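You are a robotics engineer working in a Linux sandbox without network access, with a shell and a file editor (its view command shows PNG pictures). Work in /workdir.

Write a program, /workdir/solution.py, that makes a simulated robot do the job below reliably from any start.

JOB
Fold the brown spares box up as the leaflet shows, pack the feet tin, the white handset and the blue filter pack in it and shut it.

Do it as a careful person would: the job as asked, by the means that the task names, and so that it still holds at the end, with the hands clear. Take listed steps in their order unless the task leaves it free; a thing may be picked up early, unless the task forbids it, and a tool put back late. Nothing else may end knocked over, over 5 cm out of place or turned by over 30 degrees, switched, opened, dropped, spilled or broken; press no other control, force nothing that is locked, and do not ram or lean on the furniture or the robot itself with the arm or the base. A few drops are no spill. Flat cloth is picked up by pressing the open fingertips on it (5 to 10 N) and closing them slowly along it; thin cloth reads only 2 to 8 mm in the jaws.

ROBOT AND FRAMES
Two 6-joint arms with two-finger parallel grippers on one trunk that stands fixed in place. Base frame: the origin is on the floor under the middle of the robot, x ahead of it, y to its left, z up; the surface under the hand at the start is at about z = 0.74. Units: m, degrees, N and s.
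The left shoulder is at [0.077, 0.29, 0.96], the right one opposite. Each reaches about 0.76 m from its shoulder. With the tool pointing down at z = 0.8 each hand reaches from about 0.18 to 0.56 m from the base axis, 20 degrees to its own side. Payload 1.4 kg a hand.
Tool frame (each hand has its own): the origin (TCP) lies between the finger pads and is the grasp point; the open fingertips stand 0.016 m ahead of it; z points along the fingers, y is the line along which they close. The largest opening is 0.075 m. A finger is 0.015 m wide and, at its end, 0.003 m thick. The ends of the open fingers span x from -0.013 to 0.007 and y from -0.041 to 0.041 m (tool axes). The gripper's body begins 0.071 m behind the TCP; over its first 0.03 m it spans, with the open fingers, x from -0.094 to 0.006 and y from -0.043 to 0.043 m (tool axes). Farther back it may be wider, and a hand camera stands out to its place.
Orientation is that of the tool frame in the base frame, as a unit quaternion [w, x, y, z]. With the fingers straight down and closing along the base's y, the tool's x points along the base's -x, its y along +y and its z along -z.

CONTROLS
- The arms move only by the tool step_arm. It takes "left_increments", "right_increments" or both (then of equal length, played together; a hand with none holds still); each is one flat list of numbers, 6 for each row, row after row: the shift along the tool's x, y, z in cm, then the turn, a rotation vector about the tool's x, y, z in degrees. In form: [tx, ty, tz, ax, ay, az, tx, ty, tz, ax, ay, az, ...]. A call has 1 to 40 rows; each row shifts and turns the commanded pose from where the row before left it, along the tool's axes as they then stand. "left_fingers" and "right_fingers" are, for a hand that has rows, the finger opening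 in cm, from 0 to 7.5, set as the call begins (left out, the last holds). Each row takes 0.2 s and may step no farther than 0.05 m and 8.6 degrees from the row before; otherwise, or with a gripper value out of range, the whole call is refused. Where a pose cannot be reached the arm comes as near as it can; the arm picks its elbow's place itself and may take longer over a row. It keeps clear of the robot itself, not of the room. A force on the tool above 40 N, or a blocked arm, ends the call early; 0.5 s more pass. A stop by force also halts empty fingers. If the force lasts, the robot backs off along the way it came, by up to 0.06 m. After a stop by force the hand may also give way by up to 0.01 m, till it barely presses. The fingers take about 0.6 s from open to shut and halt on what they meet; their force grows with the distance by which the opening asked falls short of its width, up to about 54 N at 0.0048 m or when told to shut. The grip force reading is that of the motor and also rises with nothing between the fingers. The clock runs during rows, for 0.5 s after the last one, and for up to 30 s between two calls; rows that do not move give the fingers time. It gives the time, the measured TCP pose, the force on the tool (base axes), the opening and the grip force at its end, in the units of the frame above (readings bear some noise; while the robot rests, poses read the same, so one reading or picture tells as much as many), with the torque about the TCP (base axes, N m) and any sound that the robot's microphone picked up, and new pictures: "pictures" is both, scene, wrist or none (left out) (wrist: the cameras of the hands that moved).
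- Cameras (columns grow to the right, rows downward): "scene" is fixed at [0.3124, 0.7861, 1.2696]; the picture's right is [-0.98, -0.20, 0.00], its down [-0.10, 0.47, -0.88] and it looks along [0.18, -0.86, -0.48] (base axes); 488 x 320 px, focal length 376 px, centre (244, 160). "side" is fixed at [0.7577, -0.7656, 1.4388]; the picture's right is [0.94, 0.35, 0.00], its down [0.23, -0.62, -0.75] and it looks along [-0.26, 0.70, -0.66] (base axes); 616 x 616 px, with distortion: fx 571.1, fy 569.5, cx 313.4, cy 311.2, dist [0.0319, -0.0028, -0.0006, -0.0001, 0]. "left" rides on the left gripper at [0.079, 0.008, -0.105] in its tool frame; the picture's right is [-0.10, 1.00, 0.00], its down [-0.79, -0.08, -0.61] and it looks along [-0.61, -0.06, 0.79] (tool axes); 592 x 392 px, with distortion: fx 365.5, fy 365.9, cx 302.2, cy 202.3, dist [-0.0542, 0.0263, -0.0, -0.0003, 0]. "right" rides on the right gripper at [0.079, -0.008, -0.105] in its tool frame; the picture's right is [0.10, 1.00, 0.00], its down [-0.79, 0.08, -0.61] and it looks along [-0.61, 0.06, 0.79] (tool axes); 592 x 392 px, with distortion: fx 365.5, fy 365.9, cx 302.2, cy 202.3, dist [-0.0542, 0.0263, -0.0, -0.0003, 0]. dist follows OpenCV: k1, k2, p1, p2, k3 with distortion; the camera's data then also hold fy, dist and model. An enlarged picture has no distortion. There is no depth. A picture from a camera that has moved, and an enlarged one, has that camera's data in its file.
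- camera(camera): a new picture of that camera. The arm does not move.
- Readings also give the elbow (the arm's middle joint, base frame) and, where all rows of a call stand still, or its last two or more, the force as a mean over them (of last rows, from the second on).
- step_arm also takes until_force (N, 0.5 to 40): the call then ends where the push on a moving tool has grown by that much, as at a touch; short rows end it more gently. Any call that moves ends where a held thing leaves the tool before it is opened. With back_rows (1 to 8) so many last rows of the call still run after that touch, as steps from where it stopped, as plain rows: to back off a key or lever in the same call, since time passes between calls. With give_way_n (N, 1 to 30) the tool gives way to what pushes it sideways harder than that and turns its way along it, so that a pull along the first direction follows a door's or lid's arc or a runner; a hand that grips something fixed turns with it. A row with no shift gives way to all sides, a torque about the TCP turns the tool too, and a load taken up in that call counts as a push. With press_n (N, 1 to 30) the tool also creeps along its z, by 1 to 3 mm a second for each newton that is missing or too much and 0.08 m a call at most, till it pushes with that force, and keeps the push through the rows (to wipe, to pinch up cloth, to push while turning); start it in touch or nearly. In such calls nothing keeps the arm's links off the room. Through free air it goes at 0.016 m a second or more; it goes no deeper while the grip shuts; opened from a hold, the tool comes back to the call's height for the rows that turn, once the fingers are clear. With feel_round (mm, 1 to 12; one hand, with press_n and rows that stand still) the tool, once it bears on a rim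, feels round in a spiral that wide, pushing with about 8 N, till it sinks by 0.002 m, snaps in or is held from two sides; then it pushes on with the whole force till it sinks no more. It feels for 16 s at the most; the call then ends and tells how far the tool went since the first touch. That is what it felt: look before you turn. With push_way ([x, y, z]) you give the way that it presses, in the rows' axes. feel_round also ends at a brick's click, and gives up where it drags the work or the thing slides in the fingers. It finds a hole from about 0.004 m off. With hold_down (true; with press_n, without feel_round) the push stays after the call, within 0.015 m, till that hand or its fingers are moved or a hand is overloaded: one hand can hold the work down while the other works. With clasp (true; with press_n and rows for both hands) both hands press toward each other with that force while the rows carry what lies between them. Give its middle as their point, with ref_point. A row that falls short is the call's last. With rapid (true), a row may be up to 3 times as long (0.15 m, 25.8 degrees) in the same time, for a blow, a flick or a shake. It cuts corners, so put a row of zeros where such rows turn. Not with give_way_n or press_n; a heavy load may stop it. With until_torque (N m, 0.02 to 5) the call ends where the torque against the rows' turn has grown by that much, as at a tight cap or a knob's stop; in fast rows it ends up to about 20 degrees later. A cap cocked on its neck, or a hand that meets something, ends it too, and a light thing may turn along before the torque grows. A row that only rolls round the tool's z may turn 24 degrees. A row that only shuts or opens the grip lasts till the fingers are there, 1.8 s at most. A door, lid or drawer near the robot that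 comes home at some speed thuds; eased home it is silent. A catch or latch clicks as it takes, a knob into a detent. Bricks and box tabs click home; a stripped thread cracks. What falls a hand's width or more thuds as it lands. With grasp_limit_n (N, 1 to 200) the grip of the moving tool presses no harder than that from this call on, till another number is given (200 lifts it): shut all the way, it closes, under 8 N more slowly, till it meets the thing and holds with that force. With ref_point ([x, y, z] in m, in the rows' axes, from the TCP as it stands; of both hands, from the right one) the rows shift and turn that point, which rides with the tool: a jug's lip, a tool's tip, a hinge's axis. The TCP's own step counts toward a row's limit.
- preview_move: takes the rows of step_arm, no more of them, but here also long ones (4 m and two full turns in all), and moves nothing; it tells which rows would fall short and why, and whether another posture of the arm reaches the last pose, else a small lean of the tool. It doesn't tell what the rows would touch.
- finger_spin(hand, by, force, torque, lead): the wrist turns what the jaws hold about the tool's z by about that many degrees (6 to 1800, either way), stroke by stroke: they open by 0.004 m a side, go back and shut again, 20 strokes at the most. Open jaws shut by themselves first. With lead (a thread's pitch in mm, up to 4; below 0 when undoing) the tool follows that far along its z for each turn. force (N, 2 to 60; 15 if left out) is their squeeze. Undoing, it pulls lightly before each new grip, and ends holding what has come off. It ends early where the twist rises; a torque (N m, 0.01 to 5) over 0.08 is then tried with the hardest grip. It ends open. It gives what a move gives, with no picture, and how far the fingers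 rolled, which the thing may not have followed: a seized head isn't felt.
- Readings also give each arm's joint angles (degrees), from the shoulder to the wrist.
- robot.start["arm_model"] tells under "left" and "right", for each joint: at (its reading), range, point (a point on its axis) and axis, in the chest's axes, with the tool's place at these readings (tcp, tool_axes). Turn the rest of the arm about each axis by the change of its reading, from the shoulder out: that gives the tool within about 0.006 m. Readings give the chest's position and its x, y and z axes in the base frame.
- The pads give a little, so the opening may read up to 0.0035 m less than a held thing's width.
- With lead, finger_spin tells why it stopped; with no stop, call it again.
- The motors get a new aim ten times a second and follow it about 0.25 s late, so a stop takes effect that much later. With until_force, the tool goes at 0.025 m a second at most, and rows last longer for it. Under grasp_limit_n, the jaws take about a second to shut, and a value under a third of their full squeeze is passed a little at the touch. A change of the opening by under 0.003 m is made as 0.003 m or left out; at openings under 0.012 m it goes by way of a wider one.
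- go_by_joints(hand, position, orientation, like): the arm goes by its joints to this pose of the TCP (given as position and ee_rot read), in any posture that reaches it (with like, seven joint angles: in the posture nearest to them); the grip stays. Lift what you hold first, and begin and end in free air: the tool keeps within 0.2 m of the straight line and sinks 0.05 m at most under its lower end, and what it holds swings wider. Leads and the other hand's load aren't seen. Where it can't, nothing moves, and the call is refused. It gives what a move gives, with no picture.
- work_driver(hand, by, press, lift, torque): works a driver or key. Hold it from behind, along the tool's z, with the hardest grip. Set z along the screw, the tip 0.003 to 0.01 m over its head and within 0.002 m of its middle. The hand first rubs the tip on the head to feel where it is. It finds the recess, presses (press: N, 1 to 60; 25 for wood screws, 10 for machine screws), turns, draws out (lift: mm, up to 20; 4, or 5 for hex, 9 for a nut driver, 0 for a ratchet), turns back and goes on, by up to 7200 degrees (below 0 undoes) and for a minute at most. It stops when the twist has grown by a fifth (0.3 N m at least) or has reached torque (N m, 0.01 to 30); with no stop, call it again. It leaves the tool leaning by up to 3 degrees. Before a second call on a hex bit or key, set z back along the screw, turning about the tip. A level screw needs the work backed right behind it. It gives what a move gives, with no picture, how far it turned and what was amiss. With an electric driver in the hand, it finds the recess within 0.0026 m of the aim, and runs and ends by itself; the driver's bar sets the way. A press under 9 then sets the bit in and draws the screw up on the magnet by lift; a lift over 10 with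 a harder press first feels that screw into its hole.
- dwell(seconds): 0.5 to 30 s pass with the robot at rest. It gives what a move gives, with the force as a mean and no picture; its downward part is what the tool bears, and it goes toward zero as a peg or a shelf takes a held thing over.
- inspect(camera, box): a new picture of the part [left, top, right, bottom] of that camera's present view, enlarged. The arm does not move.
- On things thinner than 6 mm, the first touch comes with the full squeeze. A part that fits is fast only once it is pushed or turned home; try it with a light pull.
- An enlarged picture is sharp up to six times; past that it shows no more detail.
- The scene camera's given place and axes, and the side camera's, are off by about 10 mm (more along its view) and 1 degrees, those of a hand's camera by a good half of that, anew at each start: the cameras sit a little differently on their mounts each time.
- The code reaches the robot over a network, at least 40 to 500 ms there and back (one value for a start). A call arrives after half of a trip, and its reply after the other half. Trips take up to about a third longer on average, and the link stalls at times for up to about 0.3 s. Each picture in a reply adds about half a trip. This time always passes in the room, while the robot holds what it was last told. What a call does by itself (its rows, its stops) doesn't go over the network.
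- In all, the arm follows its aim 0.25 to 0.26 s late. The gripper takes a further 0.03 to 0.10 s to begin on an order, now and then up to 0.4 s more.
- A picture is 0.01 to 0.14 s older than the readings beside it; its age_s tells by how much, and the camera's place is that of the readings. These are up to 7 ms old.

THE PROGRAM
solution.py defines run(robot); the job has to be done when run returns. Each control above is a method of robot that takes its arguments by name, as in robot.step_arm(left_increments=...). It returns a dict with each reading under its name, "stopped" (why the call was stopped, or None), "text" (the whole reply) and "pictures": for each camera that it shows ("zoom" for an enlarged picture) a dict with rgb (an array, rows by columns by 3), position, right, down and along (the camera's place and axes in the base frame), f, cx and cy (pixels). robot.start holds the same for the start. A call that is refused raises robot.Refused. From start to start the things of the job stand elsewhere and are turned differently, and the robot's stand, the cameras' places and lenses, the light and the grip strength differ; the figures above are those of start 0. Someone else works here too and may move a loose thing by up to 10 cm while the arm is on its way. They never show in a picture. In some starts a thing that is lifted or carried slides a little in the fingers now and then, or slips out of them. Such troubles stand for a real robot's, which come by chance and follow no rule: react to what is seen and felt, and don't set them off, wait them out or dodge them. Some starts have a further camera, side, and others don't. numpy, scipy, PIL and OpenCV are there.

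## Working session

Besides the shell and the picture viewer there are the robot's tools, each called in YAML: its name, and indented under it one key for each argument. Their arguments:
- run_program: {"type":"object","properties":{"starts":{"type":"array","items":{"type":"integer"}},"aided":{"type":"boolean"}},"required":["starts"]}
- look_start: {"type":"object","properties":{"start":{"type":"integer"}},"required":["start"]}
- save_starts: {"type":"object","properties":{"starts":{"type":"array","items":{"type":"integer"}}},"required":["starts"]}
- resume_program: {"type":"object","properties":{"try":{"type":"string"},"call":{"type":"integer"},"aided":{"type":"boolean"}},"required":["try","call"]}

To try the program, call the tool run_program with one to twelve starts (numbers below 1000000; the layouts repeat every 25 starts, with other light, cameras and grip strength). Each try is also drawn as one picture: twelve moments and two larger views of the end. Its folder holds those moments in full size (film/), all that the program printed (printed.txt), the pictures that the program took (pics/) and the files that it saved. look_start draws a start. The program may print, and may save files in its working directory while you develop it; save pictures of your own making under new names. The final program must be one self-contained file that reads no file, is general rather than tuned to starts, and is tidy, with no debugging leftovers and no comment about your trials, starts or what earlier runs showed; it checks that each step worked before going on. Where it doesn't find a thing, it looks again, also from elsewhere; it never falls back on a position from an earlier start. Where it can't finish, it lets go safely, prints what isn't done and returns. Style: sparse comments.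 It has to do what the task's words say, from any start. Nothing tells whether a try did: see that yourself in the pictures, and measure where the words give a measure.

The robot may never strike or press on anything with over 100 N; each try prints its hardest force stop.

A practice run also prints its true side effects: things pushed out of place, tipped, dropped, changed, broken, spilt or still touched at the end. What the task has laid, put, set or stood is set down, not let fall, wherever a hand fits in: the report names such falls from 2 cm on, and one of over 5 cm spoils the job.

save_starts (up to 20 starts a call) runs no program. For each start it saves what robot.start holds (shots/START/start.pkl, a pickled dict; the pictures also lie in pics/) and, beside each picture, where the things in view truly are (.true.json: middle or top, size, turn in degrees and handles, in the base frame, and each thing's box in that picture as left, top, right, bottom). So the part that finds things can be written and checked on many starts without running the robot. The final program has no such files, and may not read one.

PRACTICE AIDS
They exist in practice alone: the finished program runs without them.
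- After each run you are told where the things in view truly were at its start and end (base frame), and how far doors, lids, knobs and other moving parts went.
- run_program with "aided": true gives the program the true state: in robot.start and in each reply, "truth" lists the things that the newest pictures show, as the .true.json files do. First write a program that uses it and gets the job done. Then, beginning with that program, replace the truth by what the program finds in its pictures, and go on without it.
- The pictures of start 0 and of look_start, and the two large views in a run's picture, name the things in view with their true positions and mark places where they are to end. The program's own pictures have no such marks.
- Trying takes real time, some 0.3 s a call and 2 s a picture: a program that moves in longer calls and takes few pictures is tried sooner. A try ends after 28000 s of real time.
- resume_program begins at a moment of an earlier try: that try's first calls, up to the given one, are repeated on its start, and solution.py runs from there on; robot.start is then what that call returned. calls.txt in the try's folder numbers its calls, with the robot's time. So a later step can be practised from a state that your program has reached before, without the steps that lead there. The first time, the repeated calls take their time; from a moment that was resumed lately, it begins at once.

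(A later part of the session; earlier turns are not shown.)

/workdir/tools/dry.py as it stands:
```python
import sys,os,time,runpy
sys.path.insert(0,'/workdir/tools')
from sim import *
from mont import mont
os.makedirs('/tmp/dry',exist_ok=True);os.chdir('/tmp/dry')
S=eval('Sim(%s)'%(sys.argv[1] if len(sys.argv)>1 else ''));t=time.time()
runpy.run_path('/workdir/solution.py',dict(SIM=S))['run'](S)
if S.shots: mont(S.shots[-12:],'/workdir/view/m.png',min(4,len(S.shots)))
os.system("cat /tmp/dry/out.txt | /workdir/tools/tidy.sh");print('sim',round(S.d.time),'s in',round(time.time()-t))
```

```bash
cd /workdir; cat src/60_work.py src/65_move.py
```

```text
# ---------------------------------------------------------------- working at the table

# Places of the left hand (x, y, z, heading, lean, toward) that show the table and the arm's errors.
SURVEY = ((0.30, 0.20, 0.95, 70, 0, 0), (0.34, 0.18, 0.85, 40, 30, 90), (0.33, 0.35, 0.87, 30, 35, -100),
          (0.27, 0.15, 0.85, 25, 30, -85), (0.36, 0.21, 0.85, 5, 30, 70), (0.38, 0.28, 0.95, 0, 10, 0),
          (0.30, 0.25, 0.95, -50, 0, 0), (0.27, 0.16, 0.85, -60, 35, -125), (0.31, 0.31, 0.86, -80, 30, -55),
          (0.29, 0.20, 0.92, -100, 30, 5), (0.42, 0.23, 0.87, -125, 35, 15), (0.36, 0.13, 0.85, -125, 30, -70),
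          (0.30, 0.30, 0.95, -100, 0, 0))
# Spots that the left camera searches for a thing; those of the right one lie opposite.
SEARCH = ((0.66, 0.22), (0.66, 0.42), (0.38, 0.42), (0.42, 0.1))
EYE, SIGHT = vec(0.078, 0, -0.121), unit((-0.45, 0, 0.9))
HARD = 200


def other(hand):
    return "left" if hand == "right" else "right"


def nearer_hand(point):
    return "left" if point[1] > 0 else "right"


class Worker:
    """Looks, plans and moves."""

    def __init__(self, robot):
        self.arms, self.box, self.table = Arms(robot), Box(), None
        self.things = self.tin, _, _ = Tin(), Handset(), Pack()
        self.rng = np.random.default_rng(0)
        self.balances, self.retries = {}, 0

    @property
    def front_hand(self):
        return "left" if self.box.mirror > 0 else "right"

    @property
    def back_hand(self):
        return other(self.front_hand)

    def views_from(self, poses):
        try:
            self.arms.travel(poses, fingers=75, rest=2, pictures="wrist")
        except Hindered as why:
            print(f"looking: {why}")
            self.clear()
            return []
        views = [View(self.arms, hand, self.arms.reading["pictures"][hand]) for hand in poses]
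        for view in views:
            if self.table:
                view.balance(*self.balances[view.hand])
                view.mind_floor(self.table.edge)
        return views

    def survey(self):
        """Finds the blank and calibrates both arms on its outline."""
        for _ in range(3):
            views = []
            for x, y, z, heading, lean, toward in SURVEY:
                views += self.views_from({hand: (vec(x, k * y, z), tool_axes(k * heading, lean, k * toward))
                                          for hand, k in HANDS.items()})
            for hand in HANDS:
                self.balances[hand] = camera_balance([view for view in views if view.hand == hand])
            for view in views:
                view.balance(*self.balances[view.hand])
            if self.box.discover(views, self.arms):
                break
        else:
            raise Failed("finding the flat box")
        self.table = Table(views)
        for thing in self.things:
            thing.find(views, self.table)
        return views

    def aim(self, hand, focus, heading, distance):
        """A pose that shows the focus in the upper part of the hand's picture, clear of the fingers."""
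        def pose(c):
            R = tool_axes(c.heading, c.lean, bearing(focus - arm_base(hand)))
            return focus - R @ (c.distance * SIGHT + EYE), R

        return pose(choose(self.arms, self.table.heaps,
                           lambda c: [{hand: ([pose(c)], 75)}, 1000 * (pose(c)[0][2] - TABLE) - 85],
                           dict(heading=(heading - 60, heading, heading + 60, 20), lean=(-30, 0, 45, 10),
                                distance=(distance - 0.05, distance, distance + 0.15, 10)), self.rng))

    def look(self, creases=(), hoped=None):
        """Finds the box again from both sides, measures these creases and notes what lies about."""
        box, before = self.box, (self.box.place, dict(self.box.angles))
        lid_up = "back" in creases or box.angles["back"] > 10
        behind = 255 if lid_up else 200 if set(creases) & set(carried_by(["lid"])) else 120
        frame = box_frame(*np.clip(box.place[:2], (0.36, -0.2), (0.48, 0.2)), -box.mirror * np.pi / 2, box.mirror)
        views = []
        for turn, shift in ((0, 0.024), (20, 0.16)):
            for pair in (((-55, -95), (behind, 80 if lid_up else 50)), ((-150, -60), (265, 65))):
                views += self.views_from({hand: self.aim(hand, frame.at(0, y), box.mirror * (heading + turn), 0.35)
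                                          for hand, (y, heading) in zip((self.front_hand, self.back_hand), pair)})
            box.place = before[0]
            box.angles.update(before[1])
            box.follow(views, creases, hoped, shift)
            if box.agreement(views) > 0.75:
                break
        for thing in self.things:
            if thing.place is not None:
                thing.find(views, self.table, 0.11, 0.76)
        return views

    def rest(self, hand):
        """Takes a hand out of the other's way."""
        if self.arms.pose(hand)[0][1] * HANDS[hand] < 0.3:
            self.arms.travel({hand: (vec(0.33, 0.35 * HANDS[hand], 0.93), tool_axes(-40 * HANDS[hand]))}, rest=0)

    def views_of(self, hand, spot, distance, turn=0.0):
        focus = vec(*spot[:2], TABLE)
        self.rest(other(hand))
        return self.views_from({hand: self.aim(hand, focus, bearing(focus - arm_base(hand)) + turn, distance)})

    def locate(self, thing):
        """Looks for a thing where it last lay, then all over the table."""
        for turn in (0, -40, 40):
            if thing.place is not None:
                if thing.find(self.views_of(nearer_hand(thing.place), thing.place, 0.29, turn), self.table, 0.11):
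                    return
            views = [view for hand, k in HANDS.items() for x, y in SEARCH
                     for view in self.views_of(hand, (x, k * y), 0.35, k * turn)]
            if thing.find(views, self.table):
                return
        raise Failed(f"finding the {thing.name}")

    def plan(self, stages, least=-10, **ranges):
        choice = choose(self.arms, self.table.heaps, stages, ranges, self.rng)
        if choice.room < least:
            raise Cramped("the hands have no room there")
        return choice

    def plan_held(self, work, avoid=None, press=18, height=CARD, **ranges):
        """Plans the (poses, opening) of one hand while the other presses on the card."""
        frame = self.box.frame

        def stages(c):
            c.hold = frame.pose(c.hold_x, c.hold_y, height - 1, c.hold_heading, c.hold_lean_x, c.hold_lean_y,
                                push=(0, 0, -press))
            yield {c.hand: work(c), other(c.hand): ([c.hold], 0)}
            if abs(c.hold_y) < HALF:
                yield room_in_box(frame, c.hold, 0) + 20
            if avoid is not None:
                yield room_from(avoid, c.hold)

        holds = dict(hold_x=(-25, 0, 45, 2), hold_heading=(60, 180, 300, 1), hold_lean_x=(-30, 0, 10, 3),
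                     hold_lean_y=(-35, 0, 35, 3))
        return self.plan(stages, **{**holds, **ranges})

    def go(self, hand, *poses, **options):
        self.arms.move({hand: list(poses)}, **options)

    def home_in(self, hand, pose, bias, **options):
        """Reaches a pose against a spring by aiming beyond it; gives the bias that this took."""
        for tries in (2, 1, 0):
            self.go(hand, (pose[0] + bias, *pose[1:]), step=0.008, rest=2, **options)
            miss = pose[0] - self.arms.pose(hand)[0]
            if not tries or np.linalg.norm(miss) < 0.003:
                return bias
            bias = np.clip(bias + 0.9 * np.clip(miss, -0.007, 0.007), -0.016, 0.016)

    def squeeze(self, hand, opening, force=HARD):
        self.go(hand, self.arms.goal[hand], fingers=opening, grasp_limit_n=force, rest=2)

    def hold_down(self, c, opening=0):
        holder = other(c.hand)
        self.arms.travel({holder: raised(c.hold, 0.1)}, fingers=opening, grasp_limit_n=HARD, rest=0)
        self.go(holder, raised(c.hold, 0.012), step=0.02, rest=0)
        self.go(holder, c.hold[:2], step=0.005)
        self.arms.bear(holder, c.hold[2])

    def begin_held(self, c, start, opening):
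        """Presses the card down with one hand and brings the other to its start."""
        self.hold_down(c)
        self.arms.travel({c.hand: start}, fingers=opening, grasp_limit_n=HARD, rest=0)

    def withdraw(self, hand):
        """Lets go and lifts the hand clear of the work."""
        arms = self.arms
        for _ in range(3):
            p, R = arms.pose(hand)
            height = max(TABLE + 0.1 - p[2], 0.0)
            if height < 0.01 and arms.goal[hand]:
                return
            try:
                arms.bear(hand, NO_PUSH, insist=True)
                if arms.opening(hand) > 1.5:
                    self.go(hand, arms.goal[hand], insist=True, fingers=arms.opening(hand) + 30, rest=2)
                back = p - 0.3 * height * R[:, 2]
                self.go(hand, (back, R), (vec(*back[:2], p[2] + height), R), insist=True, rest=0)
                return
            except Hindered:
                continue

    def clear(self):
        """Frees both hands, the one that holds the work down last."""
        arms = self.arms
        for hand in sorted(HANDS, key=lambda h: -arms.goal[h][2][2] if arms.goal[h] else 0):
            self.withdraw(hand)
            p, R = arms.pose(hand)
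            if np.linalg.norm(p - arms.pose(other(hand))[0]) < 0.25:
                try:
                    self.go(hand, (p + (0, 0.07 * HANDS[hand], 0.01), R), insist=True, rest=0)
                except Hindered:
                    continue


# ---------------------------------------------------------------- moving things about

SLIDING = dict(x=(-20, 25, 50, 2), heading=(-80, 0, 80, 4), lean=(0, 0, 45, 15))


class Mover(Worker):
    """Slides the box and fetches, carries and sets down the things."""

    def stroke(self, tracks, press, opening=0, pull=0.6, step=0.008):
        """Presses fingertips on something and draws it along; a track gives the poses from 0 to 1."""
        def pose(track, t, height, force=0.0, share=0.0):
            push = force * (share * unit(track(t + 0.1)[0] - track(t)[0]) - UP)
            return *raised(track(t), height), np.r_[push, 0, 0, 0]

        def go(*points, **options):
            self.arms.move({h: [pose(track, *p) for p in points] for h, track in tracks.items()}, **options)

        self.arms.travel({h: pose(track, 0, 0.09) for h, track in tracks.items()}, fingers=opening, grasp_limit_n=HARD)
        go((0, 0.012), rest=0)
        go((0, 0), (0, 0, press), step=0.004)
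        go(*[(t, 0, press, pull) for t in (0.1, 0.4, 0.7, 1.0)], step=step)
        go((1, 0), (1, 0.012), (1, 0.1))

    def track_to(self, place, c):
        """The poses of a fingertip that goes along with the box from where that lies to a place."""
        start, change = self.box.place, place - self.box.place
        change[2] = wrap(change[2], 2 * np.pi)

        def pose(t):
            heading = c.heading + t * np.degrees(change[2])
            return box_frame(*(start + change * t), self.box.mirror).at(c.x, c.y, CARD), tool_axes(heading, c.lean, heading)
        return pose

    def slide(self, place):
        """Slides the box to a place with both hands."""
        box = self.box

        def stages(c):
            track = self.track_to(place, c)
            yield {c.hand: ([raised(track(0), 0.08), raised(track(1), 0.08), track(1)], 0)}
            if c.y < HALF and max(box.angles["side", k] for k in (NEAR, FAR)) > 30:
                yield room_in_box(box.frame, track(0), 0) + 15

        plans = [self.plan(stages, hand={self.front_hand: 0}, y=(-50, -30, 10, 2), **SLIDING),
                 self.plan(stages, hand={self.back_hand: 0}, y=(180, 230, 265, 2), **SLIDING)]
        tracks = {c.hand: self.track_to(place, c) for c in plans}
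        box.place = place - 0.15 * wrap(place - box.place, 2 * np.pi)
        self.stroke(tracks, 8)

    def draw_out(self, place, pin, firmly):
        """Draws the blank out from under cloth that the other hand holds down on the table."""
        def stages(c):
            track = self.track_to(place, c)
            c.hold = pin, tool_axes(c.pin_heading, c.pin_lean, c.pin_heading), vec(0, 0, -4, 0, 0, 0)
            yield {c.hand: ([raised(track(0), 0.08), raised(track(1), 0.08), track(1)], 60),
                   other(c.hand): ([c.hold, raised(c.hold, 0.1)], 40 * firmly)}

        c = self.plan(stages, hand=dict.fromkeys(HANDS, 0), y=(-35, 60, 250, 4), **SLIDING,
                      pin_heading=(-70, 0, 70, 1), pin_lean=(0, 0, 60, 10))
        track = self.track_to(place, c)
        self.rest(c.hand)
        self.hold_down(c, 40 * firmly)
        self.box.place = place - 0.5 * wrap(place - self.box.place, 2 * np.pi)
        if firmly:
            self.go(other(c.hand), self.arms.goal[other(c.hand)], fingers=0, rest=5)
            self.arms.bear(other(c.hand), -14 * UP)
            self.stroke({c.hand: track}, 21, 60, 0.9, 0.002)
        else:
            self.stroke({c.hand: track}, 8, 60)

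    def draw_in(self, thing, spot):
        """Hooks the fingertips over the far edge of a thing and draws it toward a spot."""
        hand, frame, shift = nearer_hand(thing.place), thing.frame(), np.r_[spot[:2] - thing.place[:2], 0]
        away = -unit(shift) @ frame.axes[:, :2]
        edge = np.min(thing.size[:2] / 2 / (1 if thing.round else np.abs(away) + 1e-6))
        start = frame.at(*(edge + 13) * away, thing.size[2] - 4)
        outward = bearing(start - arm_base(hand))

        def track(c):
            return lambda t: (start + t * shift, tool_axes(c.heading, c.lean * (1 - t * c.rise), outward))

        c = self.plan(lambda c: [{hand: ([raised(track(c)(t), z) for t in (0, 0.5, 1) for z in (0, 0.09)], 0)}],
                      heading=(outward - 112, outward, outward + 112, 6), lean=(0, 0, 64, 25), rise=(0, 0.5, 0.7, 4))
        self.rest(other(hand))
        self.stroke({hand: track(c)}, 3)
        thing.place[:2] += 0.7 * shift[:2]

    def carry(self, thing, place, into_box=False):
        """Picks a thing up and sets it down at a place."""
        arms, width = self.arms, thing.size[1]
        around = np.concatenate([self.box.rim(), self.table.heaps]
                                + [t.outline() for t in self.things if t is not thing and t.place is not None])

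        def grasp(c, at, floor=0.0):
            return thing.frame(at).pose(c.along, 0, 4 + floor + 0.5 * abs(c.tilt), c.heading, c.lean, c.tilt)

        def ends(c):
            here = thing.place * (1, 1, not thing.round) + (0, 0, c.spin)
            return grasp(c, here), grasp(c, place + (0, 0, c.turn), CARD * into_box)

        def hover(pose):
            return pose[0] + 0.02 * UP + pose[1] @ (0.022, 0, -0.08), pose[1]

        def stages(c):
            pick, put = ends(c)
            yield {c.hand: ([hover(pick), raised(pick, 0.1), pick, raised(put, 0.07), put], 75)}
            yield 1000 * cdist(finger_points(pick, 75), around).min() + 5
            yield 15 + 3 * (40 - abs(c.lean)) if c.lean * cosd(c.heading) < 0 else 50
            if into_box:
                yield 2 * room_in_box(self.box.frame, put, width + 8) + 20

        turns = (dict(spin=(-180, 0, 180, 0), turn=(-180, 0, 180, 0), along=(0, 0, 0, 0), heading={0: 0}) if thing.round
                 else dict(spin={0: 0}, turn={0: 0, 180: 0}, along=(-5, 0, 5, 3), heading={0: 0, 180: 0}))
        c = self.plan(stages, 5, hand={nearer_hand(thing.place): 0}, lean=(-40, 0, 40, 8), tilt=(-6, 0, 6, 5), **turns)
        hand = c.hand
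        self.rest(other(hand))
        planned = thing.place.copy()
        if not thing.find(self.views_from({hand: hover(ends(c)[0])}), self.table, 0.02, 0.5):
            raise Hindered(f"the {thing.name} is not under the hand")
        if np.hypot(*(thing.place - planned)[:2]) > 0.013:
            raise Hindered(f"the {thing.name} has been moved")
        thing.place[2] = planned[2] + wrap(thing.place[2] - planned[2], 180)
        pick, put = ends(c)

        def check_grip():
            if abs(arms.opening(hand) - width + 1.5) > 5:
                raise Hindered(f"the {thing.name} is not in the jaws")

        self.go(hand, raised(pick, 0.035), step=0.02, rest=0)
        self.go(hand, pick, step=0.008)
        self.go(hand, pick, fingers=0, grasp_limit_n=thing.grip, rest=5)
        check_grip()
        over_cloth = self.table.at(self.table.off_cloth, np.linspace(pick[0], put[0])).min() < 0.04
        height = 0.115 if over_cloth else 0.068
        try:
            self.go(hand, raised(pick, 0.01), raised(pick, height), step=0.015)
            arms.travel({hand: raised(put, height)})
        except Hindered:
            put, place = pick, thing.place
            self.go(hand, raised(put, 0.065), insist=True)
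        check_grip()
        thing.place = place.copy()
        self.go(hand, raised(put, 0.06), raised(put, 0.01), step=0.012, rest=0, insist=True)
        self.go(hand, put, (*put[:2], vec(0, 0, -2, 0, 0, 0)), step=0.004, insist=True)
        arms.bear(hand, NO_PUSH, fingers=width + 10, rest=3, insist=True)
        self.go(hand, raised(put, 0.03), raised(put, 0.1), step=0.012, rest=0)
```

```bash
cd /workdir; cat src/70_fold.py; cat exp/dev.py exp/b1.py tools/build.sh
```

```text
# ---------------------------------------------------------------- folding

class Folder(Mover):
    """The single moves that fold the box."""

    def crease_frame(self, name):
        """Axes on a crease that lies on the table: x out along its panel, y along the crease."""
        panel = PANELS[name]
        out = cross(UP, panel.axis)[:2]
        return self.box.frame.sub(*panel.hinge[:2], out, (0, 1) if out[0] else (-1, 0))

    def pinch(self, name, length, along, top, pitch=(-20, 0, 20, 10), inside=48, headings=(90, -90)):
        """One fingertip presses just inside a crease while the other lifts the panel by its edge."""
        arms, frame, angle = self.arms, self.crease_frame(name), self.box.angles[name]
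        if name == "inner":
            frame, angle = frame.sub(-RIDGE / 2, 0, (1, 0), (0, 1)), angle + self.box.angles["ridge"]

        def stages(c):
            poses = [frame.pose(-back, c.y, z, c.heading, roll, c.pitch, width / 2, (0, 0, -press))
                     for back, z, roll, width, press in ((17, 80, 0, 75, 0), (22, 3, -2, 75, 20),
                                                         (22, 3, 33, 55, 25), (inside, 3, 33, 15, 25))]
            return [{c.hand: (poses, 75)}]

        nearest = self.back_hand if PANELS[name].parent == "lid" else self.front_hand
        c = self.plan(stages, hand={nearest: 0, other(nearest): 1}, heading=dict.fromkeys(headings, 0),
                      y=along, pitch=pitch)
        hand = c.hand

        def pose(tip, roll, width, press=0.0, share=1.0):
            return frame.pose(*tip, c.heading, roll, c.pitch, width / 2, (0, 0, -press), share)

        def inner_tip():
            p, R = arms.pose(hand)
            closing = R[:, 1] * np.sign(R[:, 1] @ frame.axes[:, 0])
            return np.r_[frame.local(p - closing * arms.opening(hand) / 2000)[:2], floor + CARD]

        def span(roll):
            rise = length * sind(angle) + back * sind(roll) - (back + edge) * sind(first)
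            return back * cosd(roll) + np.sqrt(max(length ** 2 - rise ** 2, 0)) + CARD / 2 * sind(angle)

        flat, steep = angle < 10, angle > 50
        floor = 6 * abs(sind(c.pitch))
        edge = max(length * cosd(angle), 0) + CARD / 2 * sind(angle)
        tip = vec(-min(69 - edge, 22 if flat else inside), c.y, floor + 1)
        overhang = frame.at(edge, c.y)[0] < self.table.edge - 0.006
        first = 2 if steep else -2 - flat * max(self.retries % 4, 3 * overhang)
        last, grip = 27 if flat or name == "inner" else 33, 17 + self.retries if flat else 12
        arms.travel({hand: pose(tip + (5, 0, 80), first, 75)}, fingers=75, rest=0)
        self.go(hand, pose(tip + (5, 0, 10), first, 75))
        self.go(hand, pose(tip, first, 75), step=0.004)
        press = pose(tip, first, 75, 20, 0.1 if flat else 1.0 if steep else 0.7)[2]
        arms.bear(hand, press)
        tip = inner_tip()
        arms.bear(hand, press, pose(tip, first, edge - tip[0]), rest=2, fingers=edge - tip[0] - 9, grasp_limit_n=grip)
        for _ in range(3):
            if angle < 20 and arms.grip(hand) < 0.7 * grip:
                self.squeeze(hand, arms.opening(hand) - 6, grip)
        tip, back = inner_tip(), arms.opening(hand) - edge
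        try:
            for rolls in np.array_split(np.linspace(first, last, 6)[1:], 1 if angle < 25 else 2):
                self.go(hand, *[pose(tip, roll, span(roll) - 3, 25) for roll in rolls], turn=8,
                        fingers=span(rolls[-1]) - 6)
            least = max(back * sind(top) / sind(top - last) + 4, 12)
            while angle >= 25 and arms.opening(hand) > least + 3:
                before = arms.opening(hand)
                width = max(before - 9, least)
                self.go(hand, pose(tip, last, width, 25), fingers=width)
                if arms.opening(hand) > before - 3:
                    break
        except Hindered:
            tip = inner_tip()
        widths = np.linspace(arms.opening(hand), 75, 4)[1:]
        for roll, width, press in zip((0.65 * last, 0.3 * last, 0), widths, (17, 17, 8)):
            self.go(hand, pose(tip, roll, width, press), fingers=width, turn=8, rest=0)
        self.go(hand, pose(tip, 0, 75), pose(tip + 12 * UP, 0, 75), pose(tip + 80 * UP, 0, 75), rest=0)

    def push_side(self, k, depth=None):
        """Pushes a raised side inward; given a depth, right over and down to it, to set its crease."""
        frame, angle = self.crease_frame(("side", k)), self.box.angles["side", k]
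        if depth:
            sweep = [(80, 1), (100, 3), (120, 4), (135, 5)]
            presses = [(142, 10), (146, 14), (148, 17), (152, 20), (154, 23), (157, 25), (160, 27), (160, 30)]
        else:
            sweep, presses = [(75, 0), (90, 1)], []

        def pose(c, a, push=0.0):
            x, z = polar(38, a) + polar(3, a - 90) + (0, 2)
            fx, fz = polar(push, min(a + 100, 258))
            return frame.pose(x, c.y, z, c.heading, c.lean, c.pitch, push=(fx, 0, fz))

        def start(c, z):
            return frame.pose(WALL * cosd(angle) + 17, c.y, z, c.heading, c.lean, c.pitch)

        c = self.plan_held(lambda c: ([start(c, 85), start(c, 22), pose(c, *(sweep + presses)[-1])], 0),
                           hold_y=(160, 185, 230, 3), hand={self.front_hand: 0}, heading={90: 0, -90: 0},
                           y=(-35, -20, 0, 2), lean=(-20, -15, 20, 8), pitch=(-10, 0, 20, 8))
        self.begin_held(c, start(c, 85), 0)
        self.go(c.hand, start(c, 22), rest=0)
        self.go(c.hand, *[pose(c, a, push) for a, push in sweep], step=0.006)
        for a, push in presses:
            self.go(c.hand, pose(c, a, push), rest=2)
            if frame.local(self.arms.pose(c.hand)[0])[2] < depth:
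                break
        self.go(c.hand, *[pose(c, a) for a, _ in (sweep + presses[:1])[::-1]], pose(c, 65),
                raised(pose(c, 65), 0.06), step=0.015, rest=0)

    def sweep_ear(self, k, end, top):
        """Sweeps an ear round, nearly flat against its side, so that it springs back square."""
        frame = self.box.frame.sub(k * HALF, end * EAR_HINGE, (-k, 0), (0, end))
        slant, angle = 40 * cosd(self.box.angles["side", k]), self.box.angles["ear", k, end]
        angle = angle if angle > 30 else min(angle, -18)
        radius = 36 if end == BACK else 42

        def pose(c, a, gap=0.0, push=0.0):
            heading, normal = c.heading + c.turn * a, polar(1, -a)
            finger = frame.local(finger_points(frame.pose(0, 0, 24, heading, c.lean_x, c.lean_y), 0))
            lead = (finger[finger[:, 2] < WALL + 1, :2] @ normal).max() + CARD / 2 + gap
            x, y = polar(radius, 90 - a) - lead * normal - (slant, 0)
            return frame.pose(x, y, 24, heading, c.lean_x, c.lean_y, push=(*(push * normal), 0))

        def work(c):
            return [raised(pose(c, angle, 9), 0.06), pose(c, angle, 9), pose(c, 90), pose(c, top)], 0

        hand = self.back_hand if end == BACK else self.front_hand
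        c = self.plan_held(work, hold_y=(-45, -25 * end, 45, 2), hand={hand: 0},
                           heading=(35, 70, 110, 4) if k == NEAR else (90, 150, 200, 3),
                           turn=(-0.75, 0, 0, 2), lean_x=(-30, 0, 25, 6), lean_y=(-35, -10, 15, 6))
        self.begin_held(c, raised(pose(c, angle, 9), 0.06), 0)
        self.go(hand, pose(c, angle, 9), step=0.015, rest=0)
        self.go(hand, *[pose(c, a, push=0.9) for a in np.linspace(angle, top, 12)], step=0.012)
        self.go(hand, *[pose(c, a) for a in (150, 120, 95, 75)], raised(pose(c, 75), 0.07), rest=0)

    def plan_front(self, poses, opening):
        return self.plan_held(lambda c: (poses, opening), hold_y=(10, 35, 50, 2), hand={self.front_hand: 0})

    def crease_ridge(self):
        """Raises the front wall, then bends it at its top crease with the jaws right up to that."""
        frame, hand = self.crease_frame("front"), self.front_hand
        wall, ridge, inner = (self.box.angles[name] for name in ("front", "ridge", "inner"))

        def held(angle, lean, beyond, lift=0.0, seat=0.0):
            x, z = polar(WALL, angle) + polar(beyond, 90 + lean) + (0, CARD / 2)
            fx, fz = polar(lift, angle + 90) - polar(seat, 90 + lean)
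            return frame.pose(x, -15, z, 90, lean, push=(fx, 0, fz))

        def at_edge(beyond):
            x, z = polar(WALL, wall) + polar(RIDGE, wall + ridge) + polar(beyond, wall + ridge + inner)
            return frame.pose(x, -15, max(z + 2, 15), 90, first)

        def go(*poses, **options):
            self.go(hand, *poses, step=0.008, rest=2, **options)

        first = np.clip(wall + ridge + inner - 90, -50, 15)
        c = self.plan_front([at_edge(30), held(88, 15, 36), held(35, 12, 65), held(0, 18, 2)], 26)
        self.begin_held(c, raised(at_edge(60), 0.07), 24)
        self.go(hand, at_edge(60), step=0.015, rest=0)
        go(at_edge(30))
        self.squeeze(hand, 0, 15)
        if not 1.2 < self.arms.opening(hand) < 6:
            raise Hindered("the jaws missed the inner wall")
        go(*[held(a, max(lean, first), 36, 1.5)
             for a, lean in ((12, -48), (25, -40), (45, -22), (65, -2), (86, 13)) if a > wall])
        go(held(65, -8, 36), held(42, -28, 36))
        self.squeeze(hand, 26)
        go(held(42, -28, 2))
        self.squeeze(hand, 0)
        go(*[held(42 - 40 * t, -28 + 46 * t, 2, seat=4) for t in (0.25, 0.5, 0.75, 1)])
        go(held(0, 18, 2, seat=7), fingers=7)
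        self.squeeze(hand, 0)
        go(held(20, 16, 3), held(35, 12, 3))
        self.squeeze(hand, 30)
        self.go(hand, held(35, 12, 75), step=0.015, rest=0)

    def roll_front(self):
        """Stands the front wall up, rolls it over the ears and presses its tabs into their slots."""
        arms, frame, hand = self.arms, self.crease_frame("front"), self.front_hand

        def behind(angle, lean, width, push=0.0, height=36):
            x, z = polar(height, angle) + polar(CARD / 2, angle - 90) + (0, CARD / 2)
            fx, fz = polar(push, angle + 90)
            return frame.pose(x, -15, z, 90, lean, 0, -width / 2, (fx, 0, fz))

        def astride(angle, width, z, press=0.0):
            x = CARD / 2 + 1.5 * z * cosd(angle)
            return frame.pose(x, -15, z, 90, 0, 0, -width / 2, (0, 0, -press), -1)

        def on_ridge(z):
            return frame.pose(-5, -5, z, 130)

        def go(*poses, **options):
            self.go(hand, *poses, step=0.008, rest=2, **options)

        def outside(x, z):
            return frame.pose(x, -15, z, 90, -50, 0, -37)

        c = self.plan_front([outside(65, 30), behind(83, -60, 75), astride(81, 45, 28), on_ridge(50)], 45)
        arms.heard = ""
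        if self.box.angles["front"] < 78:
            self.begin_held(c, outside(65, 100), 75)
            self.go(hand, outside(65, 30), rest=0)
            go(outside(58, 4), behind(max(self.box.angles["front"] - 15, 6), -50, 75))
            go(behind(50, -53, 75, 1), behind(70, -57, 75, 2.5))
            bias = self.home_in(hand, behind(81, -60, 75, 3), 0.0)
            if frame.local(arms.pose(hand)[0])[2] - 37 * sind(60) > WALL - 2:
                raise Hindered("the finger rode over the wall")
            for lean, width, height in ((-60, 61, 36), (-60, 47, 36), (-40, 41, 30)):
                bias = self.home_in(hand, behind(80, lean, width, 3, height), bias, fingers=width, grasp_limit_n=20)
            go(behind(81, -20, 41, 1.5, 25), astride(81, 41, 26, 6))
            try:
                for angle, width, z in ((83, 33, 22), (86, 25, 20), (88, 16, 20)):
                    go(astride(angle, width, z, 8), fingers=width)
                    if arms.opening(hand) > 38:
                        break
                else:
                    go(astride(90, 10, 12), fingers=0, grasp_limit_n=HARD)
            except Hindered:
                arms.bear(self.back_hand, c.hold[2])
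        else:
            self.begin_held(c, astride(90, 10, 110), 50)
            self.go(hand, astride(90, 10, 14), step=0.015)
            self.squeeze(hand, 0)
        for tries in range(5):
            if tries:
                go(astride(90, 12, 15, -3), fingers=15)
                go(astride(90, 10, 15), fingers=0, grasp_limit_n=7)
            self.squeeze(hand, 0, 7)
            if not 6.5 < arms.opening(hand) < 12:
                raise Hindered("the wall has not rolled over")
            if arms.grip(hand) < 15 + 2 * tries:
                go(astride(90, 10, 4, 16))
                go(astride(90, 10, 6))
            if "click" in arms.heard:
                break
        self.squeeze(hand, 50)
        self.go(hand, astride(90, 10, 65), step=0.015, rest=0)
        self.go(hand, on_ridge(60), fingers=0, rest=2)
        self.go(hand, on_ridge(50), step=0.004)
        for force in (12, 21 if "click" in arms.heard else 26):
            arms.bear(hand, -force * UP, rest=2)

    def plan_packed(self, work, avoid=None, press=16, **ranges):
        """Plans work on the lid while the other hand holds the box down by the tin in it."""
        x, y, z = self.box.frame.local(self.tin.frame().at(0, 0, self.tin.size[2] + CARD))
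        return self.plan_held(work, avoid, press, z, hold_x=(x - 2, x + 4, x + 10, 1), hold_y=(y - 10, y - 4, y + 2, 1),
                              hand={self.back_hand: 0}, **ranges)

    def raise_lid(self):
        """Sets the flap's crease, then lifts the lid by it, pulling so that the back wall folds."""
        frame, hand = self.box.frame, self.back_hand
        angle = self.box.angles["back"] + self.box.angles["lid"]
        first = np.clip(angle + self.box.angles["flap"] - 80, -30, 20)

        def pose(c, a, lean, beyond=18.0, pull=0.0, out=0.0):
            y, z = polar(WALL + LID, a) + polar(beyond, 90 + lean) + (HALF + out, CARD / 2)
            return frame.pose(c.x, y, z, 180, c.lean_x, lean, push=(0, *polar(pull, a + 11)))

        def work(c):
            return [raised(pose(c, angle, first, out=18), 0.07), pose(c, angle, first, out=18), pose(c, 0, 24),
                    pose(c, 45, 20), pose(c, c.top, c.last)], 40

        c = self.plan_packed(work, x=(-20, 0, 30, 2), top=(65, 82, 82, 8), last=(5, 15, 20, 2), lean_x=(-25, 0, 0, 4))
        self.begin_held(c, raised(pose(c, angle, first, out=18), 0.07), 40)
        self.go(hand, pose(c, angle, first, out=18), step=0.015)
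        self.go(hand, pose(c, angle, first), step=0.008, rest=0)
        self.go(hand, pose(c, angle, first), fingers=0, grasp_limit_n=20, rest=4)
        if not 1.2 < self.arms.opening(hand) < 8:
            raise Hindered("the jaws missed the flap")
        if angle < 10:
            self.go(hand, *[pose(c, 0, lean) for lean in np.linspace(first, 24, 5)], grasp_limit_n=HARD)
        self.go(hand, *[pose(c, a, np.interp(a, (0, 45, c.top), (24, 20, c.last)), pull=4)
                        for a in np.linspace(angle + 8, c.top, 8)], step=0.012, grasp_limit_n=25)
        self.go(hand, pose(c, 60, 15), pose(c, 48, 12), pose(c, 36, 5), step=0.012)
        self.squeeze(hand, 44)
        self.go(hand, pose(c, 36, 5, 70), pose(c, 36, 5, 70, out=60), rest=0)

    def shut_lid(self):
        """One hand swings the lid over, then backs the box while the other tucks the flap in."""
        arms, frame, back, front = self.arms, self.box.frame, self.back_hand, self.front_hand
        angle, flap = self.box.angles["back"] + 0.8 * self.box.angles["lid"], self.box.angles["flap"]

        def hinge(a):
            return polar(WALL, min(a, 90)) + (HALF, CARD / 2)

        def under(c, a, gap=6.0, push=0.8):
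            lean = np.interp(a, (35, 90), (-45, c.lean))
            along = max(270 + lean, 180 + a)
            y, z = hinge(a) + polar(LID, a) + polar(36, along) + polar(gap, along + 90)
            return frame.pose(c.x, y, z, 180, c.lean_x, lean, push=(0, *polar(push, a + 90)))

        def on_lid(c, a, radius, gap=3.0):
            y, z = hinge(a) + polar(radius, a) + polar(gap, a - 90)
            return frame.pose(c.x, y, z, 180, c.lean_x, c.lean, push=(0, *polar(0.9, a + 90)))

        def backing(c, y, z, push=0.0):
            return frame.pose(10, y, z, 180, c.lean_x, c.lean, push=(0, -push, 0))

        def astride(y, z, lean, push=(0, 0)):
            y, z = polar(16, lean) + (y, z)
            return frame.pose(0, y, z, 180, 0, lean, push=(0, *push))

        def on_flap(a, fold, gap=2.5, push=0.0):
            tip = hinge(a) + polar(LID, a) + polar(20, a + fold) + polar(gap, a + fold - 90)
            return astride(*tip, max(a - 134, 27), polar(push, a + fold + 90))

        def work(c):
            return [under(c, angle, 35), under(c, 90), on_lid(c, 133, 128)], 0

        halfway = frame.world(Shape({**self.box.angles, "back": 90, "lid": 42}).rim(carried_by(["lid"]))[0])
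        c = self.plan_packed(work, halfway, 10, hold_heading=(170, 180, 190, 1), hold_lean_x=(-10, 0, 10, 3),
                             hold_lean_y=(35, 43, 48, 1), x=(-10, 0, 30, 3), lean=(-40, -20, -15, 4),
                             lean_x=(-25, 0, 0, 4))
        self.begin_held(c, raised(under(c, angle, 60), 0.08), 0)
        self.go(back, under(c, angle, 60, 0), under(c, angle, 14, 0), step=0.015, rest=0)
        self.go(back, *[under(c, a) for a in np.linspace(angle + 3, 90, 6)],
                *[on_lid(c, a, 128) for a in (100, 111, 122, 133)], step=0.012)
        radius = np.linalg.norm(frame.local(arms.pose(back)[0])[1:] - hinge(90))
        arms.bear(front, NO_PUSH)
        p, R = arms.pose(front)
        self.go(front, (p + 0.004 * UP, R), (p + 0.008 * UP - 0.09 * R[:, 2], R),
                frame.pose(0, -150, 110, 180, 0, 30), step=0.02, rest=0)
        self.go(back, on_lid(c, 142, radius), on_lid(c, 151, radius), step=0.012)
        self.go(front, on_flap(151, flap, 35), on_flap(151, flap, 12), fingers=30, rest=0)
        self.go(front, on_flap(153, flap + 8, push=0.8), step=0.005)
        self.go(back, on_lid(c, 151, radius, 25)[:2], backing(c, HALF + 20, 75), backing(c, HALF + 20, 34), rest=0)
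        self.go(back, backing(c, HALF + 4, 34), step=0.005)
        tuck = [on_flap(158, max(flap + 8, 82), push=1.5), on_flap(162, 104, push=4)]
        arms.move({front: tuck, back: [backing(c, HALF + 3, 34, push) for push in (1.5, 4)]}, step=0.005)
        self.go(front, on_flap(166, 112, push=4), on_flap(170, 110, push=4), step=0.005)
        arms.move({front: [astride(-76, 54, 25), astride(-83, 53, 5)], back: [backing(c, HALF + 4, 34)]}, step=0.005)
        self.go(front, astride(-84, 49, 0, (0, -5)), step=0.005, rest=2)
        self.go(back, backing(c, HALF + 15, 34))


import zlib, pickle, traceback, builtins, time
_out=open('out.txt','w');T0=time.time()
def print(*a):
    if 'stopped in row' not in str(a[0]): builtins.print(*a,file=_out,flush=True)
np.set_printoptions(precision=1, suppress=True, linewidth=200)
def short(n): return n if isinstance(n,str) else n[0][0]+'NF'[n[1]<0]+('' if len(n)<3 else 'bf'[n[2]<0])
def true_name(n,m):
    if isinstance(n,str): return {'front':'front wall','ridge':'wall top','inner':'inner wall','back':'back wall','lid':'lid','flap':'lid flap'}.get(n)
    w='right' if n[1]*m>0 else 'left'
    return {'side':w+' side','wing':w+' lid wing','ear':w+(' back ear' if n[-1]>0 else ' front ear')}.get(n[0])
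class Log:
    def __init__(s,robot):
        s._r=robot; s.start=robot.start; s.Refused=robot.Refused; s.T={}; s.fresh=set(); s.log=[('start',{},s.strip(robot.start))]; s.old={}; s.npic=0
    def strip(s,r):
        s.T.update({t['name']:t for t in r.get('truth',[])})
        if 'truth' in r: s.fresh={t['name'] for t in r['truth']}
        return {k:v for k,v in r.items() if k!='pictures'}
    def __getattr__(s,n):
        def f(**k):
            if time.time()-T0>60*opt('LIMIT',70): raise Failed('REAL TIME LIMIT')
            r=getattr(s._r,n)(**k); s.log.append((n,k,s.strip(r)))
            if r.get('heard'): print('   heard',r['heard'])
            if r.get('stopped'): print('   STOP',[(x.name,x.lineno) for x in traceback.extract_stack() if x.name in {**vars(Folder),**vars(Mover)} or x.name in('withdraw','clear','views_from')][:1],'+%d'%(len(s.log)-1),r['stopped'].split(':',1)[-1][:52])
            return r
        return f
    def angles(s,m): return {n:s.T[k]['now'] for n in PANELS if (k:='brown spares box '+str(true_name(n,m))) in s.T}
    def place(s):
        T=s.T;b=T['brown spares box'];y=np.radians(b['yaw']);R2=rot(2,y)[:2,:2];M=[[1,0,0],[0,1,0],[0,0,.057]];r=[0,0,0]
        for n,p in (('right side',(.0865,0)),('left side',(-.0865,0)),('back wall',(0,.0865)),('front wall',(0,-.0865))):
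            if 'brown spares box '+n in s.fresh:
                d=R2@p;M+=[[1,0,-d[1]],[0,1,d[0]]];r+=list(vec(*T['brown spares box '+n]['pivot'][:2])-b['centre'][:2]-d)
        return np.r_[b['centre'][:2],y+np.pi/2]+np.linalg.lstsq(M,r,rcond=None)[0]
def pl(p): return '%.0f,%.0f,%.1f'%(p[0]*1000,p[1]*1000,wrap(np.degrees(p[2])))
def opt(k,d=None): return globals().get(k,d)
def tp(p): return '-' if p is None else '%.0f,%.0f,%.0f'%(p[0]*1000,p[1]*1000,wrap(p[2]))
class Dev(Job):
    def __init__(s,robot):
        s.R=Log(robot);super().__init__(s.R);s.marks={};s.n0=0;s.old={};s.looks=[];s.shots=[];s.tf=(vec(0,0,0),vec(0,0,0));s.busy=''
        if opt('SIM'):
            s.arms.cal={h:np.r_[np.zeros(17),-1,-1] for h in HANDS};SAG[:]=0;PLAY[:]=1e-5;DROOP[:]=0
            def find(t,*a): t.place=s.true_thing(t);return True
            Thing.find=find;Box.agreement=lambda *a:1;Table.update=lambda *a:0
        if opt('STATE'):
            m=pickle.loads(zlib.decompress(STATE));s.n0=m['call'];s.arms.__dict__.update(m['arms']);s.R.T=m['T'];s.box.__dict__.update(m['box']);s.__dict__.update(m['job'])
            for t,p in zip(s.things,m['things']): t.place=p
            s.make_table(*m['table'])
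    def make_table(s,edge,top,cloth):
        t=s.table=Table.__new__(Table);t.points=level_grid(t.LOW,t.HIGH,t.CELL,TABLE);t.edge=edge
        if top is None: top=t.points[...,0]>edge;cloth=top&False;t.off_cloth=1+0.*top;t.heaps=np.zeros((0,3))
        t.inland=t.CELL*signed_distance(~top);t.cloth=cloth;t.update([],False)
    def n(s): return s.n0+len(s.R.log)-1
    def mark(s,name,say=True):
        s.marks[name]=zlib.compress(pickle.dumps(dict(call=s.n(),T=s.R.T,arms={k:v for k,v in s.arms.__dict__.items() if k not in('robot','reading')},box=s.box.__dict__,
            things=[t.place for t in s.things],table=(s.table.edge,s.table.inland>0,s.table.cloth),
            job={k:v for k,v in s.__dict__.items() if k not in('R','arms','box','marks','n0','old','looks','shots','things','tin','table')})))
        if say: pickle.dump(s.marks,open('marks.pkl','wb'));print('==',name,s.n(),'%.0fmin'%((time.time()-T0)/60))
    def mine(s,p):
        a,b=s.tf;return np.r_[b[:2]+rot(2,b[2]-a[2])[:2,:2]@(p[:2]-a[:2]),p[2]+b[2]-a[2]]
    def true_place(s): return s.mine(s.R.place())
    def true_thing(s,t):
        if t.name in s.R.T: d=s.R.T[t.name];p=s.mine(vec(*d['centre'][:2],np.radians(d['yaw']+90*(not t.round))));return p*(1,1,180/np.pi)
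    def changes(s,place,angles,key):
        d={'at':pl(place),**{short(n):str(round(a)) for n,a in angles.items()}};o=s.old.get(key,{});s.old[key]=d
        return ' '.join(f'{k}={v}' for k,v in d.items() if o.get(k,'0')!=v)
    def true(s,key='t'): return s.changes(s.true_place(),s.R.angles(s.box.mirror),key) if s.R.T else ''
    def adopt(s): s.box.place=s.true_place();s.box.angles.update(s.R.angles(s.box.mirror))
    def views_from(s,poses):
        if opt('SIM'): s.arms.travel(poses,fingers=75,rest=2);return []
        V=super().views_from(poses)
        for v in V: v.n=s.n();s.shots.append(dict(n=s.n(),hand=v.hand,way=v.way,i=len(s.R.log)-1))
        return V
    def say_things(s):
        o=[]
        for t in s.things:
            T=s.true_thing(t);last=s.old.get(t.name)
            if t.place is not None and (last is None or np.hypot(*(t.place-last)[:2])>.008):
                s.old[t.name]=t.place.copy();o.append(t.name.split()[-1][:4]+'='+tp(t.place)+('' if T is None or np.hypot(*(T-t.place)[:2])<.005 else '!'+tp(T)))
        for n in ('orange t-shirt','folded orange t-shirt'):
            if n in s.R.T:
                c=1000*vec(*s.R.T[n]['centre'][:2]);d=c-s.old.setdefault(n,c)
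                if np.hypot(*d-s.old.get(n+'d',0))>4: s.old[n+'d']=d;o.append('%s%+.0f%+.0f'%(n[:4].upper(),*d))
        return ' '.join(o)
    def survey(s):
        if opt('SIM'):
            s.box.mirror=1 if np.sin(s.R.place()[2])<0 else -1;s.adopt();s.make_table(opt('EDGE',.2),None,None);[t.find() for t in s.things];return
        V=super().survey()
        if s.R.T: s.tf=(s.R.place(),s.box.place.copy())
        print('found',pl(s.box.place),'agree %.2f'%s.box.agreement(V),pl(s.tf[0]),'edge %.3f'%s.table.edge,s.say_things())
        return V
    def locate(s,t):
        super().locate(t);x=s.say_things()
        if x: print(s.n(),x)
    def attempt(s,what,step,*v):
        s.mark(s.n(),False);s.busy=str(s.n())+' '+(step.__name__ if step.__name__[0]!='<' else what.split()[0])
        if step==s.slide: s.busy+=' '+pl(v[0])
        if step==s.draw_out: s.busy+=' '+pl(v[0])+' PIN '+tp(v[1])+' FIRM'*int(v[2])
        super().attempt(what,step,*v)
    def look(s,creases=(),hoped=None):
        before=(s.box.place.copy(),dict(s.box.angles));k=len(s.shots)
        if opt('SIM') or opt('TRUTH'): s.box.follow=lambda *a:s.adopt()
        try: V=super().look(creases,hoped)
        finally:
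            s.box.__dict__.pop('follow',0)
            s.looks.append(dict(n=s.n(),shots=s.shots[k:],creases=creases,hoped=hoped,before=before,after=(s.box.place.copy(),dict(s.box.angles)),true=(s.true_place(),s.R.angles(s.box.mirror)) if s.R.T else None,fresh=s.R.fresh,cal=dict(s.arms.cal),mirror=s.box.mirror))
        off=''
        if s.R.T:
            d=s.box.place-s.true_place();d[2]=np.radians(wrap(np.degrees(d[2])));A=s.R.angles(s.box.mirror);o=s.old.get('off',{})
            bad={n:a for n,a in A.items() if abs(a-s.box.angles[n])>4};s.old['off']=bad
            off=' '.join([f'!at{pl(d)}']*bool(np.hypot(*d[:2])>.003 or abs(d[2])>.02)+[f'!{short(n)}={a:.0f}' for n,a in bad.items() if abs(a-o.get(n,999))>3 or n in creases])
        g=s.box.agreement(V)
        print(s.busy,'>',s.changes(s.box.place,s.box.angles,'v'),off,s.say_things(),'' if g>.85 and len(V)<5 else 'agree %.2f/%d'%(g,len(V)));s.true()
        if opt('SIM') and opt('SNAP'): SIM.snap(at=(0,.05,.03),fl=560,size=(330,250))
        return V
    def plan(s,stages,least=-10,**r):
        c=choose(s.arms,s.table.heaps,stages,r,s.rng);f=[x.name for x in traceback.extract_stack() if not x.name.startswith(('plan','<'))][-1]
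        if opt('VERBOSE') or c.room<8: print('  plan',f,*[f'{k}={v:.2g}' if isinstance(v,float) and abs(v)<1 else f'{k}={v:.0f}' if isinstance(v,float) else v for k,v in vars(c).items() if isinstance(v,(float,str,int)) and (opt('VERBOSE') or not k.startswith('hold'))])
        if c.room<least: raise Cramped('no room')
        return c
    def go(s,hand,*poses,**k):
        super().go(hand,*poses,**k);f=[x for x in traceback.extract_stack() if x.name in opt('TRACE',())]
        if f: B=s.box.frame;print(' ',s.n(),f[0].name[:5],hand[0],B.local(s.arms.pose(hand)[0]).round(),'w%.0f'%s.arms.opening(hand),np.round(s.arms.reading[hand+'_force']@B.axes),s.true())
def run(robot):
    J=Dev(robot);t=time.process_time();t0=time.strftime('%H:%M')
    try: body(J)
    except Failed as e: print('FAILED',e)
    except Exception: print(''.join(l+'\n' for l in traceback.format_exc().splitlines() if l.startswith('  File') or not l.startswith(' '))[-400:])
    finally:
        pickle.dump(J.marks,open('marks.pkl','wb'));pickle.dump(J.R.log,open('log.pkl','wb'));pickle.dump(dict(shots=J.shots,looks=J.looks,balances=J.balances,cal=J.arms.cal,tf=J.tf),open('looks.pkl','wb'));print('end',t0,time.strftime('%H:%M'),J.n(),'cpu %.0f'%(time.process_time()-t),J.true('e'))
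def body(J):
    steps=dict(survey=J.survey,free=J.free_blank,sides=J.fold_sides,ears=J.fold_ears,front=J.fold_front,creased=J.crease_lid,packed=J.pack_all,shut=J.close)
    names=list(steps);a,_,b=opt('STEPS','-').partition('-')
    for n in names[names.index(a or 'survey'):names.index(b or ('shut' if _ else a))+1]: steps[n]();J.mark(n)
#!/bin/bash
cd /workdir; cat src/[0-8]*.py exp/dev.py - > solution.py; python3 -m py_compile solution.py
```

```bash
cd /workdir; cat /tmp/t2.py; (echo "LIMIT=80"; cat exp/b1.py) | tools/build.sh; export OMP_NUM_THREADS=1; (timeout 400 python3 tools/dry.py "box=(.40,.10,-180),mu=(.8,.5,1)" 2>&1 | tail -15) & timeout 400 python3 /tmp/t2.py 057.0 057.10 057.6 2>&1 | tail -60; wait
```

```text
exec(open('/workdir/tools/lib.py').read())
class Stop(Exception):pass
for n in sys.argv[1:]:
    R=Run(n);W=Job.__new__(Job);W.arms=R.arms;W.rng=np.random.default_rng(0);V=R.survey();W.box=Box();R.arms.cal={h:0*ARM_SIGMA for h in HANDS};W.box.discover(V,R.arms);W.table=Table(V);W.things=[]
    def plan(stages,least=-10,**r):
        c=choose(W.arms,W.table.heaps,stages,r,W.rng);print('   ',{k:v if isinstance(v,str) else round(float(v)) for k,v in vars(c).items() if k!='hold'});raise Stop
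    W.plan=plan
    def attempt(w,f,*a): print(n,W.box.place,w,*a);f(*a)
    W.attempt=attempt
    try: W.free_blank();print(n,'free')
    except Stop: pass
057.0 [ 0.46 -0.05 -1.18] drawing the box out [ 0.41 -0.02 -1.28] [ 0.66 -0.17  0.74] False
    {'hand': 'left', 'y': -24, 'x': 28, 'heading': 2, 'lean': 5, 'pin_heading': 10, 'pin_lean': 37, 'room': 25}
057.10 [ 0.33 -0.07  1.69] drawing the box out [ 0.29 -0.08  1.59] [ 0.48 -0.06  0.74] False
    {'hand': 'left', 'y': 122, 'x': 12, 'heading': 49, 'lean': 0, 'pin_heading': 4, 'pin_lean': 11, 'room': 25}
057.6 free
986 folding > at=389,112,-90.8 flap=29 
== creased 1013 1min
1017 fetch > tin=419,136,-57 
 plan carry left lean=-19 tilt=5 0 180 along=-5 0 room=-36
1044 fetch > hand=528,273,-147 
1062 fetch > hand=387,66,179 
 plan carry right lean=40 tilt=6 0 180 along=-3 0 room=-11
1091 fetch > flap=30 eNb=92 pack=521,-408,-66 
1107 fetch > at=389,112,-91.0 eFb=85 pack=344,142,91 
== packed 1133 1min
1133 raise_lid > at=386,116,-92.7 back=29 lid=-1 flap=62 wN=92 eFb=88 pack=343,154,87 
1165 shut_lid > at=386,116,-92.8 front=89 back=87 lid=93 flap=85 eNb=89 eFb=89 
== shut 1214 2min
end 06:42 06:43 1214 cpu 96 at=386,116,-92.8 front=89 ridge=90 inner=90 back=87 lid=93 flap=85 sN=89 wN=92 eNf=90 eNb=89 sF=89 wF=93 eFf=90 eFb=89
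sim 1226 s in 96
```

```bash
cd /workdir; cp -r src old/src_059; (echo "LIMIT=80"; cat exp/b1.py) | tools/build.sh; tail -7 solution.py; ls runs | tail -5
```

```text
    finally:
        pickle.dump(J.marks,open('marks.pkl','wb'));pickle.dump(J.R.log,open('log.pkl','wb'));pickle.dump(dict(shots=J.shots,looks=J.looks,balances=J.balances,cal=J.arms.cal,tf=J.tf),open('looks.pkl','wb'));print('end',t0,time.strftime('%H:%M'),J.n(),'cpu %.0f'%(time.process_time()-t),J.true('e'))
LIMIT=80
def body(J):
    steps=dict(survey=J.survey,free=J.free_blank,sides=J.fold_sides,ears=J.fold_ears,front=J.fold_front,creased=J.crease_lid,packed=J.pack_all,shut=J.close)
    names=list(steps);a,_,b=opt('STEPS','-').partition('-')
    for n in names[names.index(a or 'survey'):names.index(b or ('shut' if _ else a))+1]: steps[n]();J.mark(n)
058_start20
058_start21
058_start6
058_start8
058_start9
```

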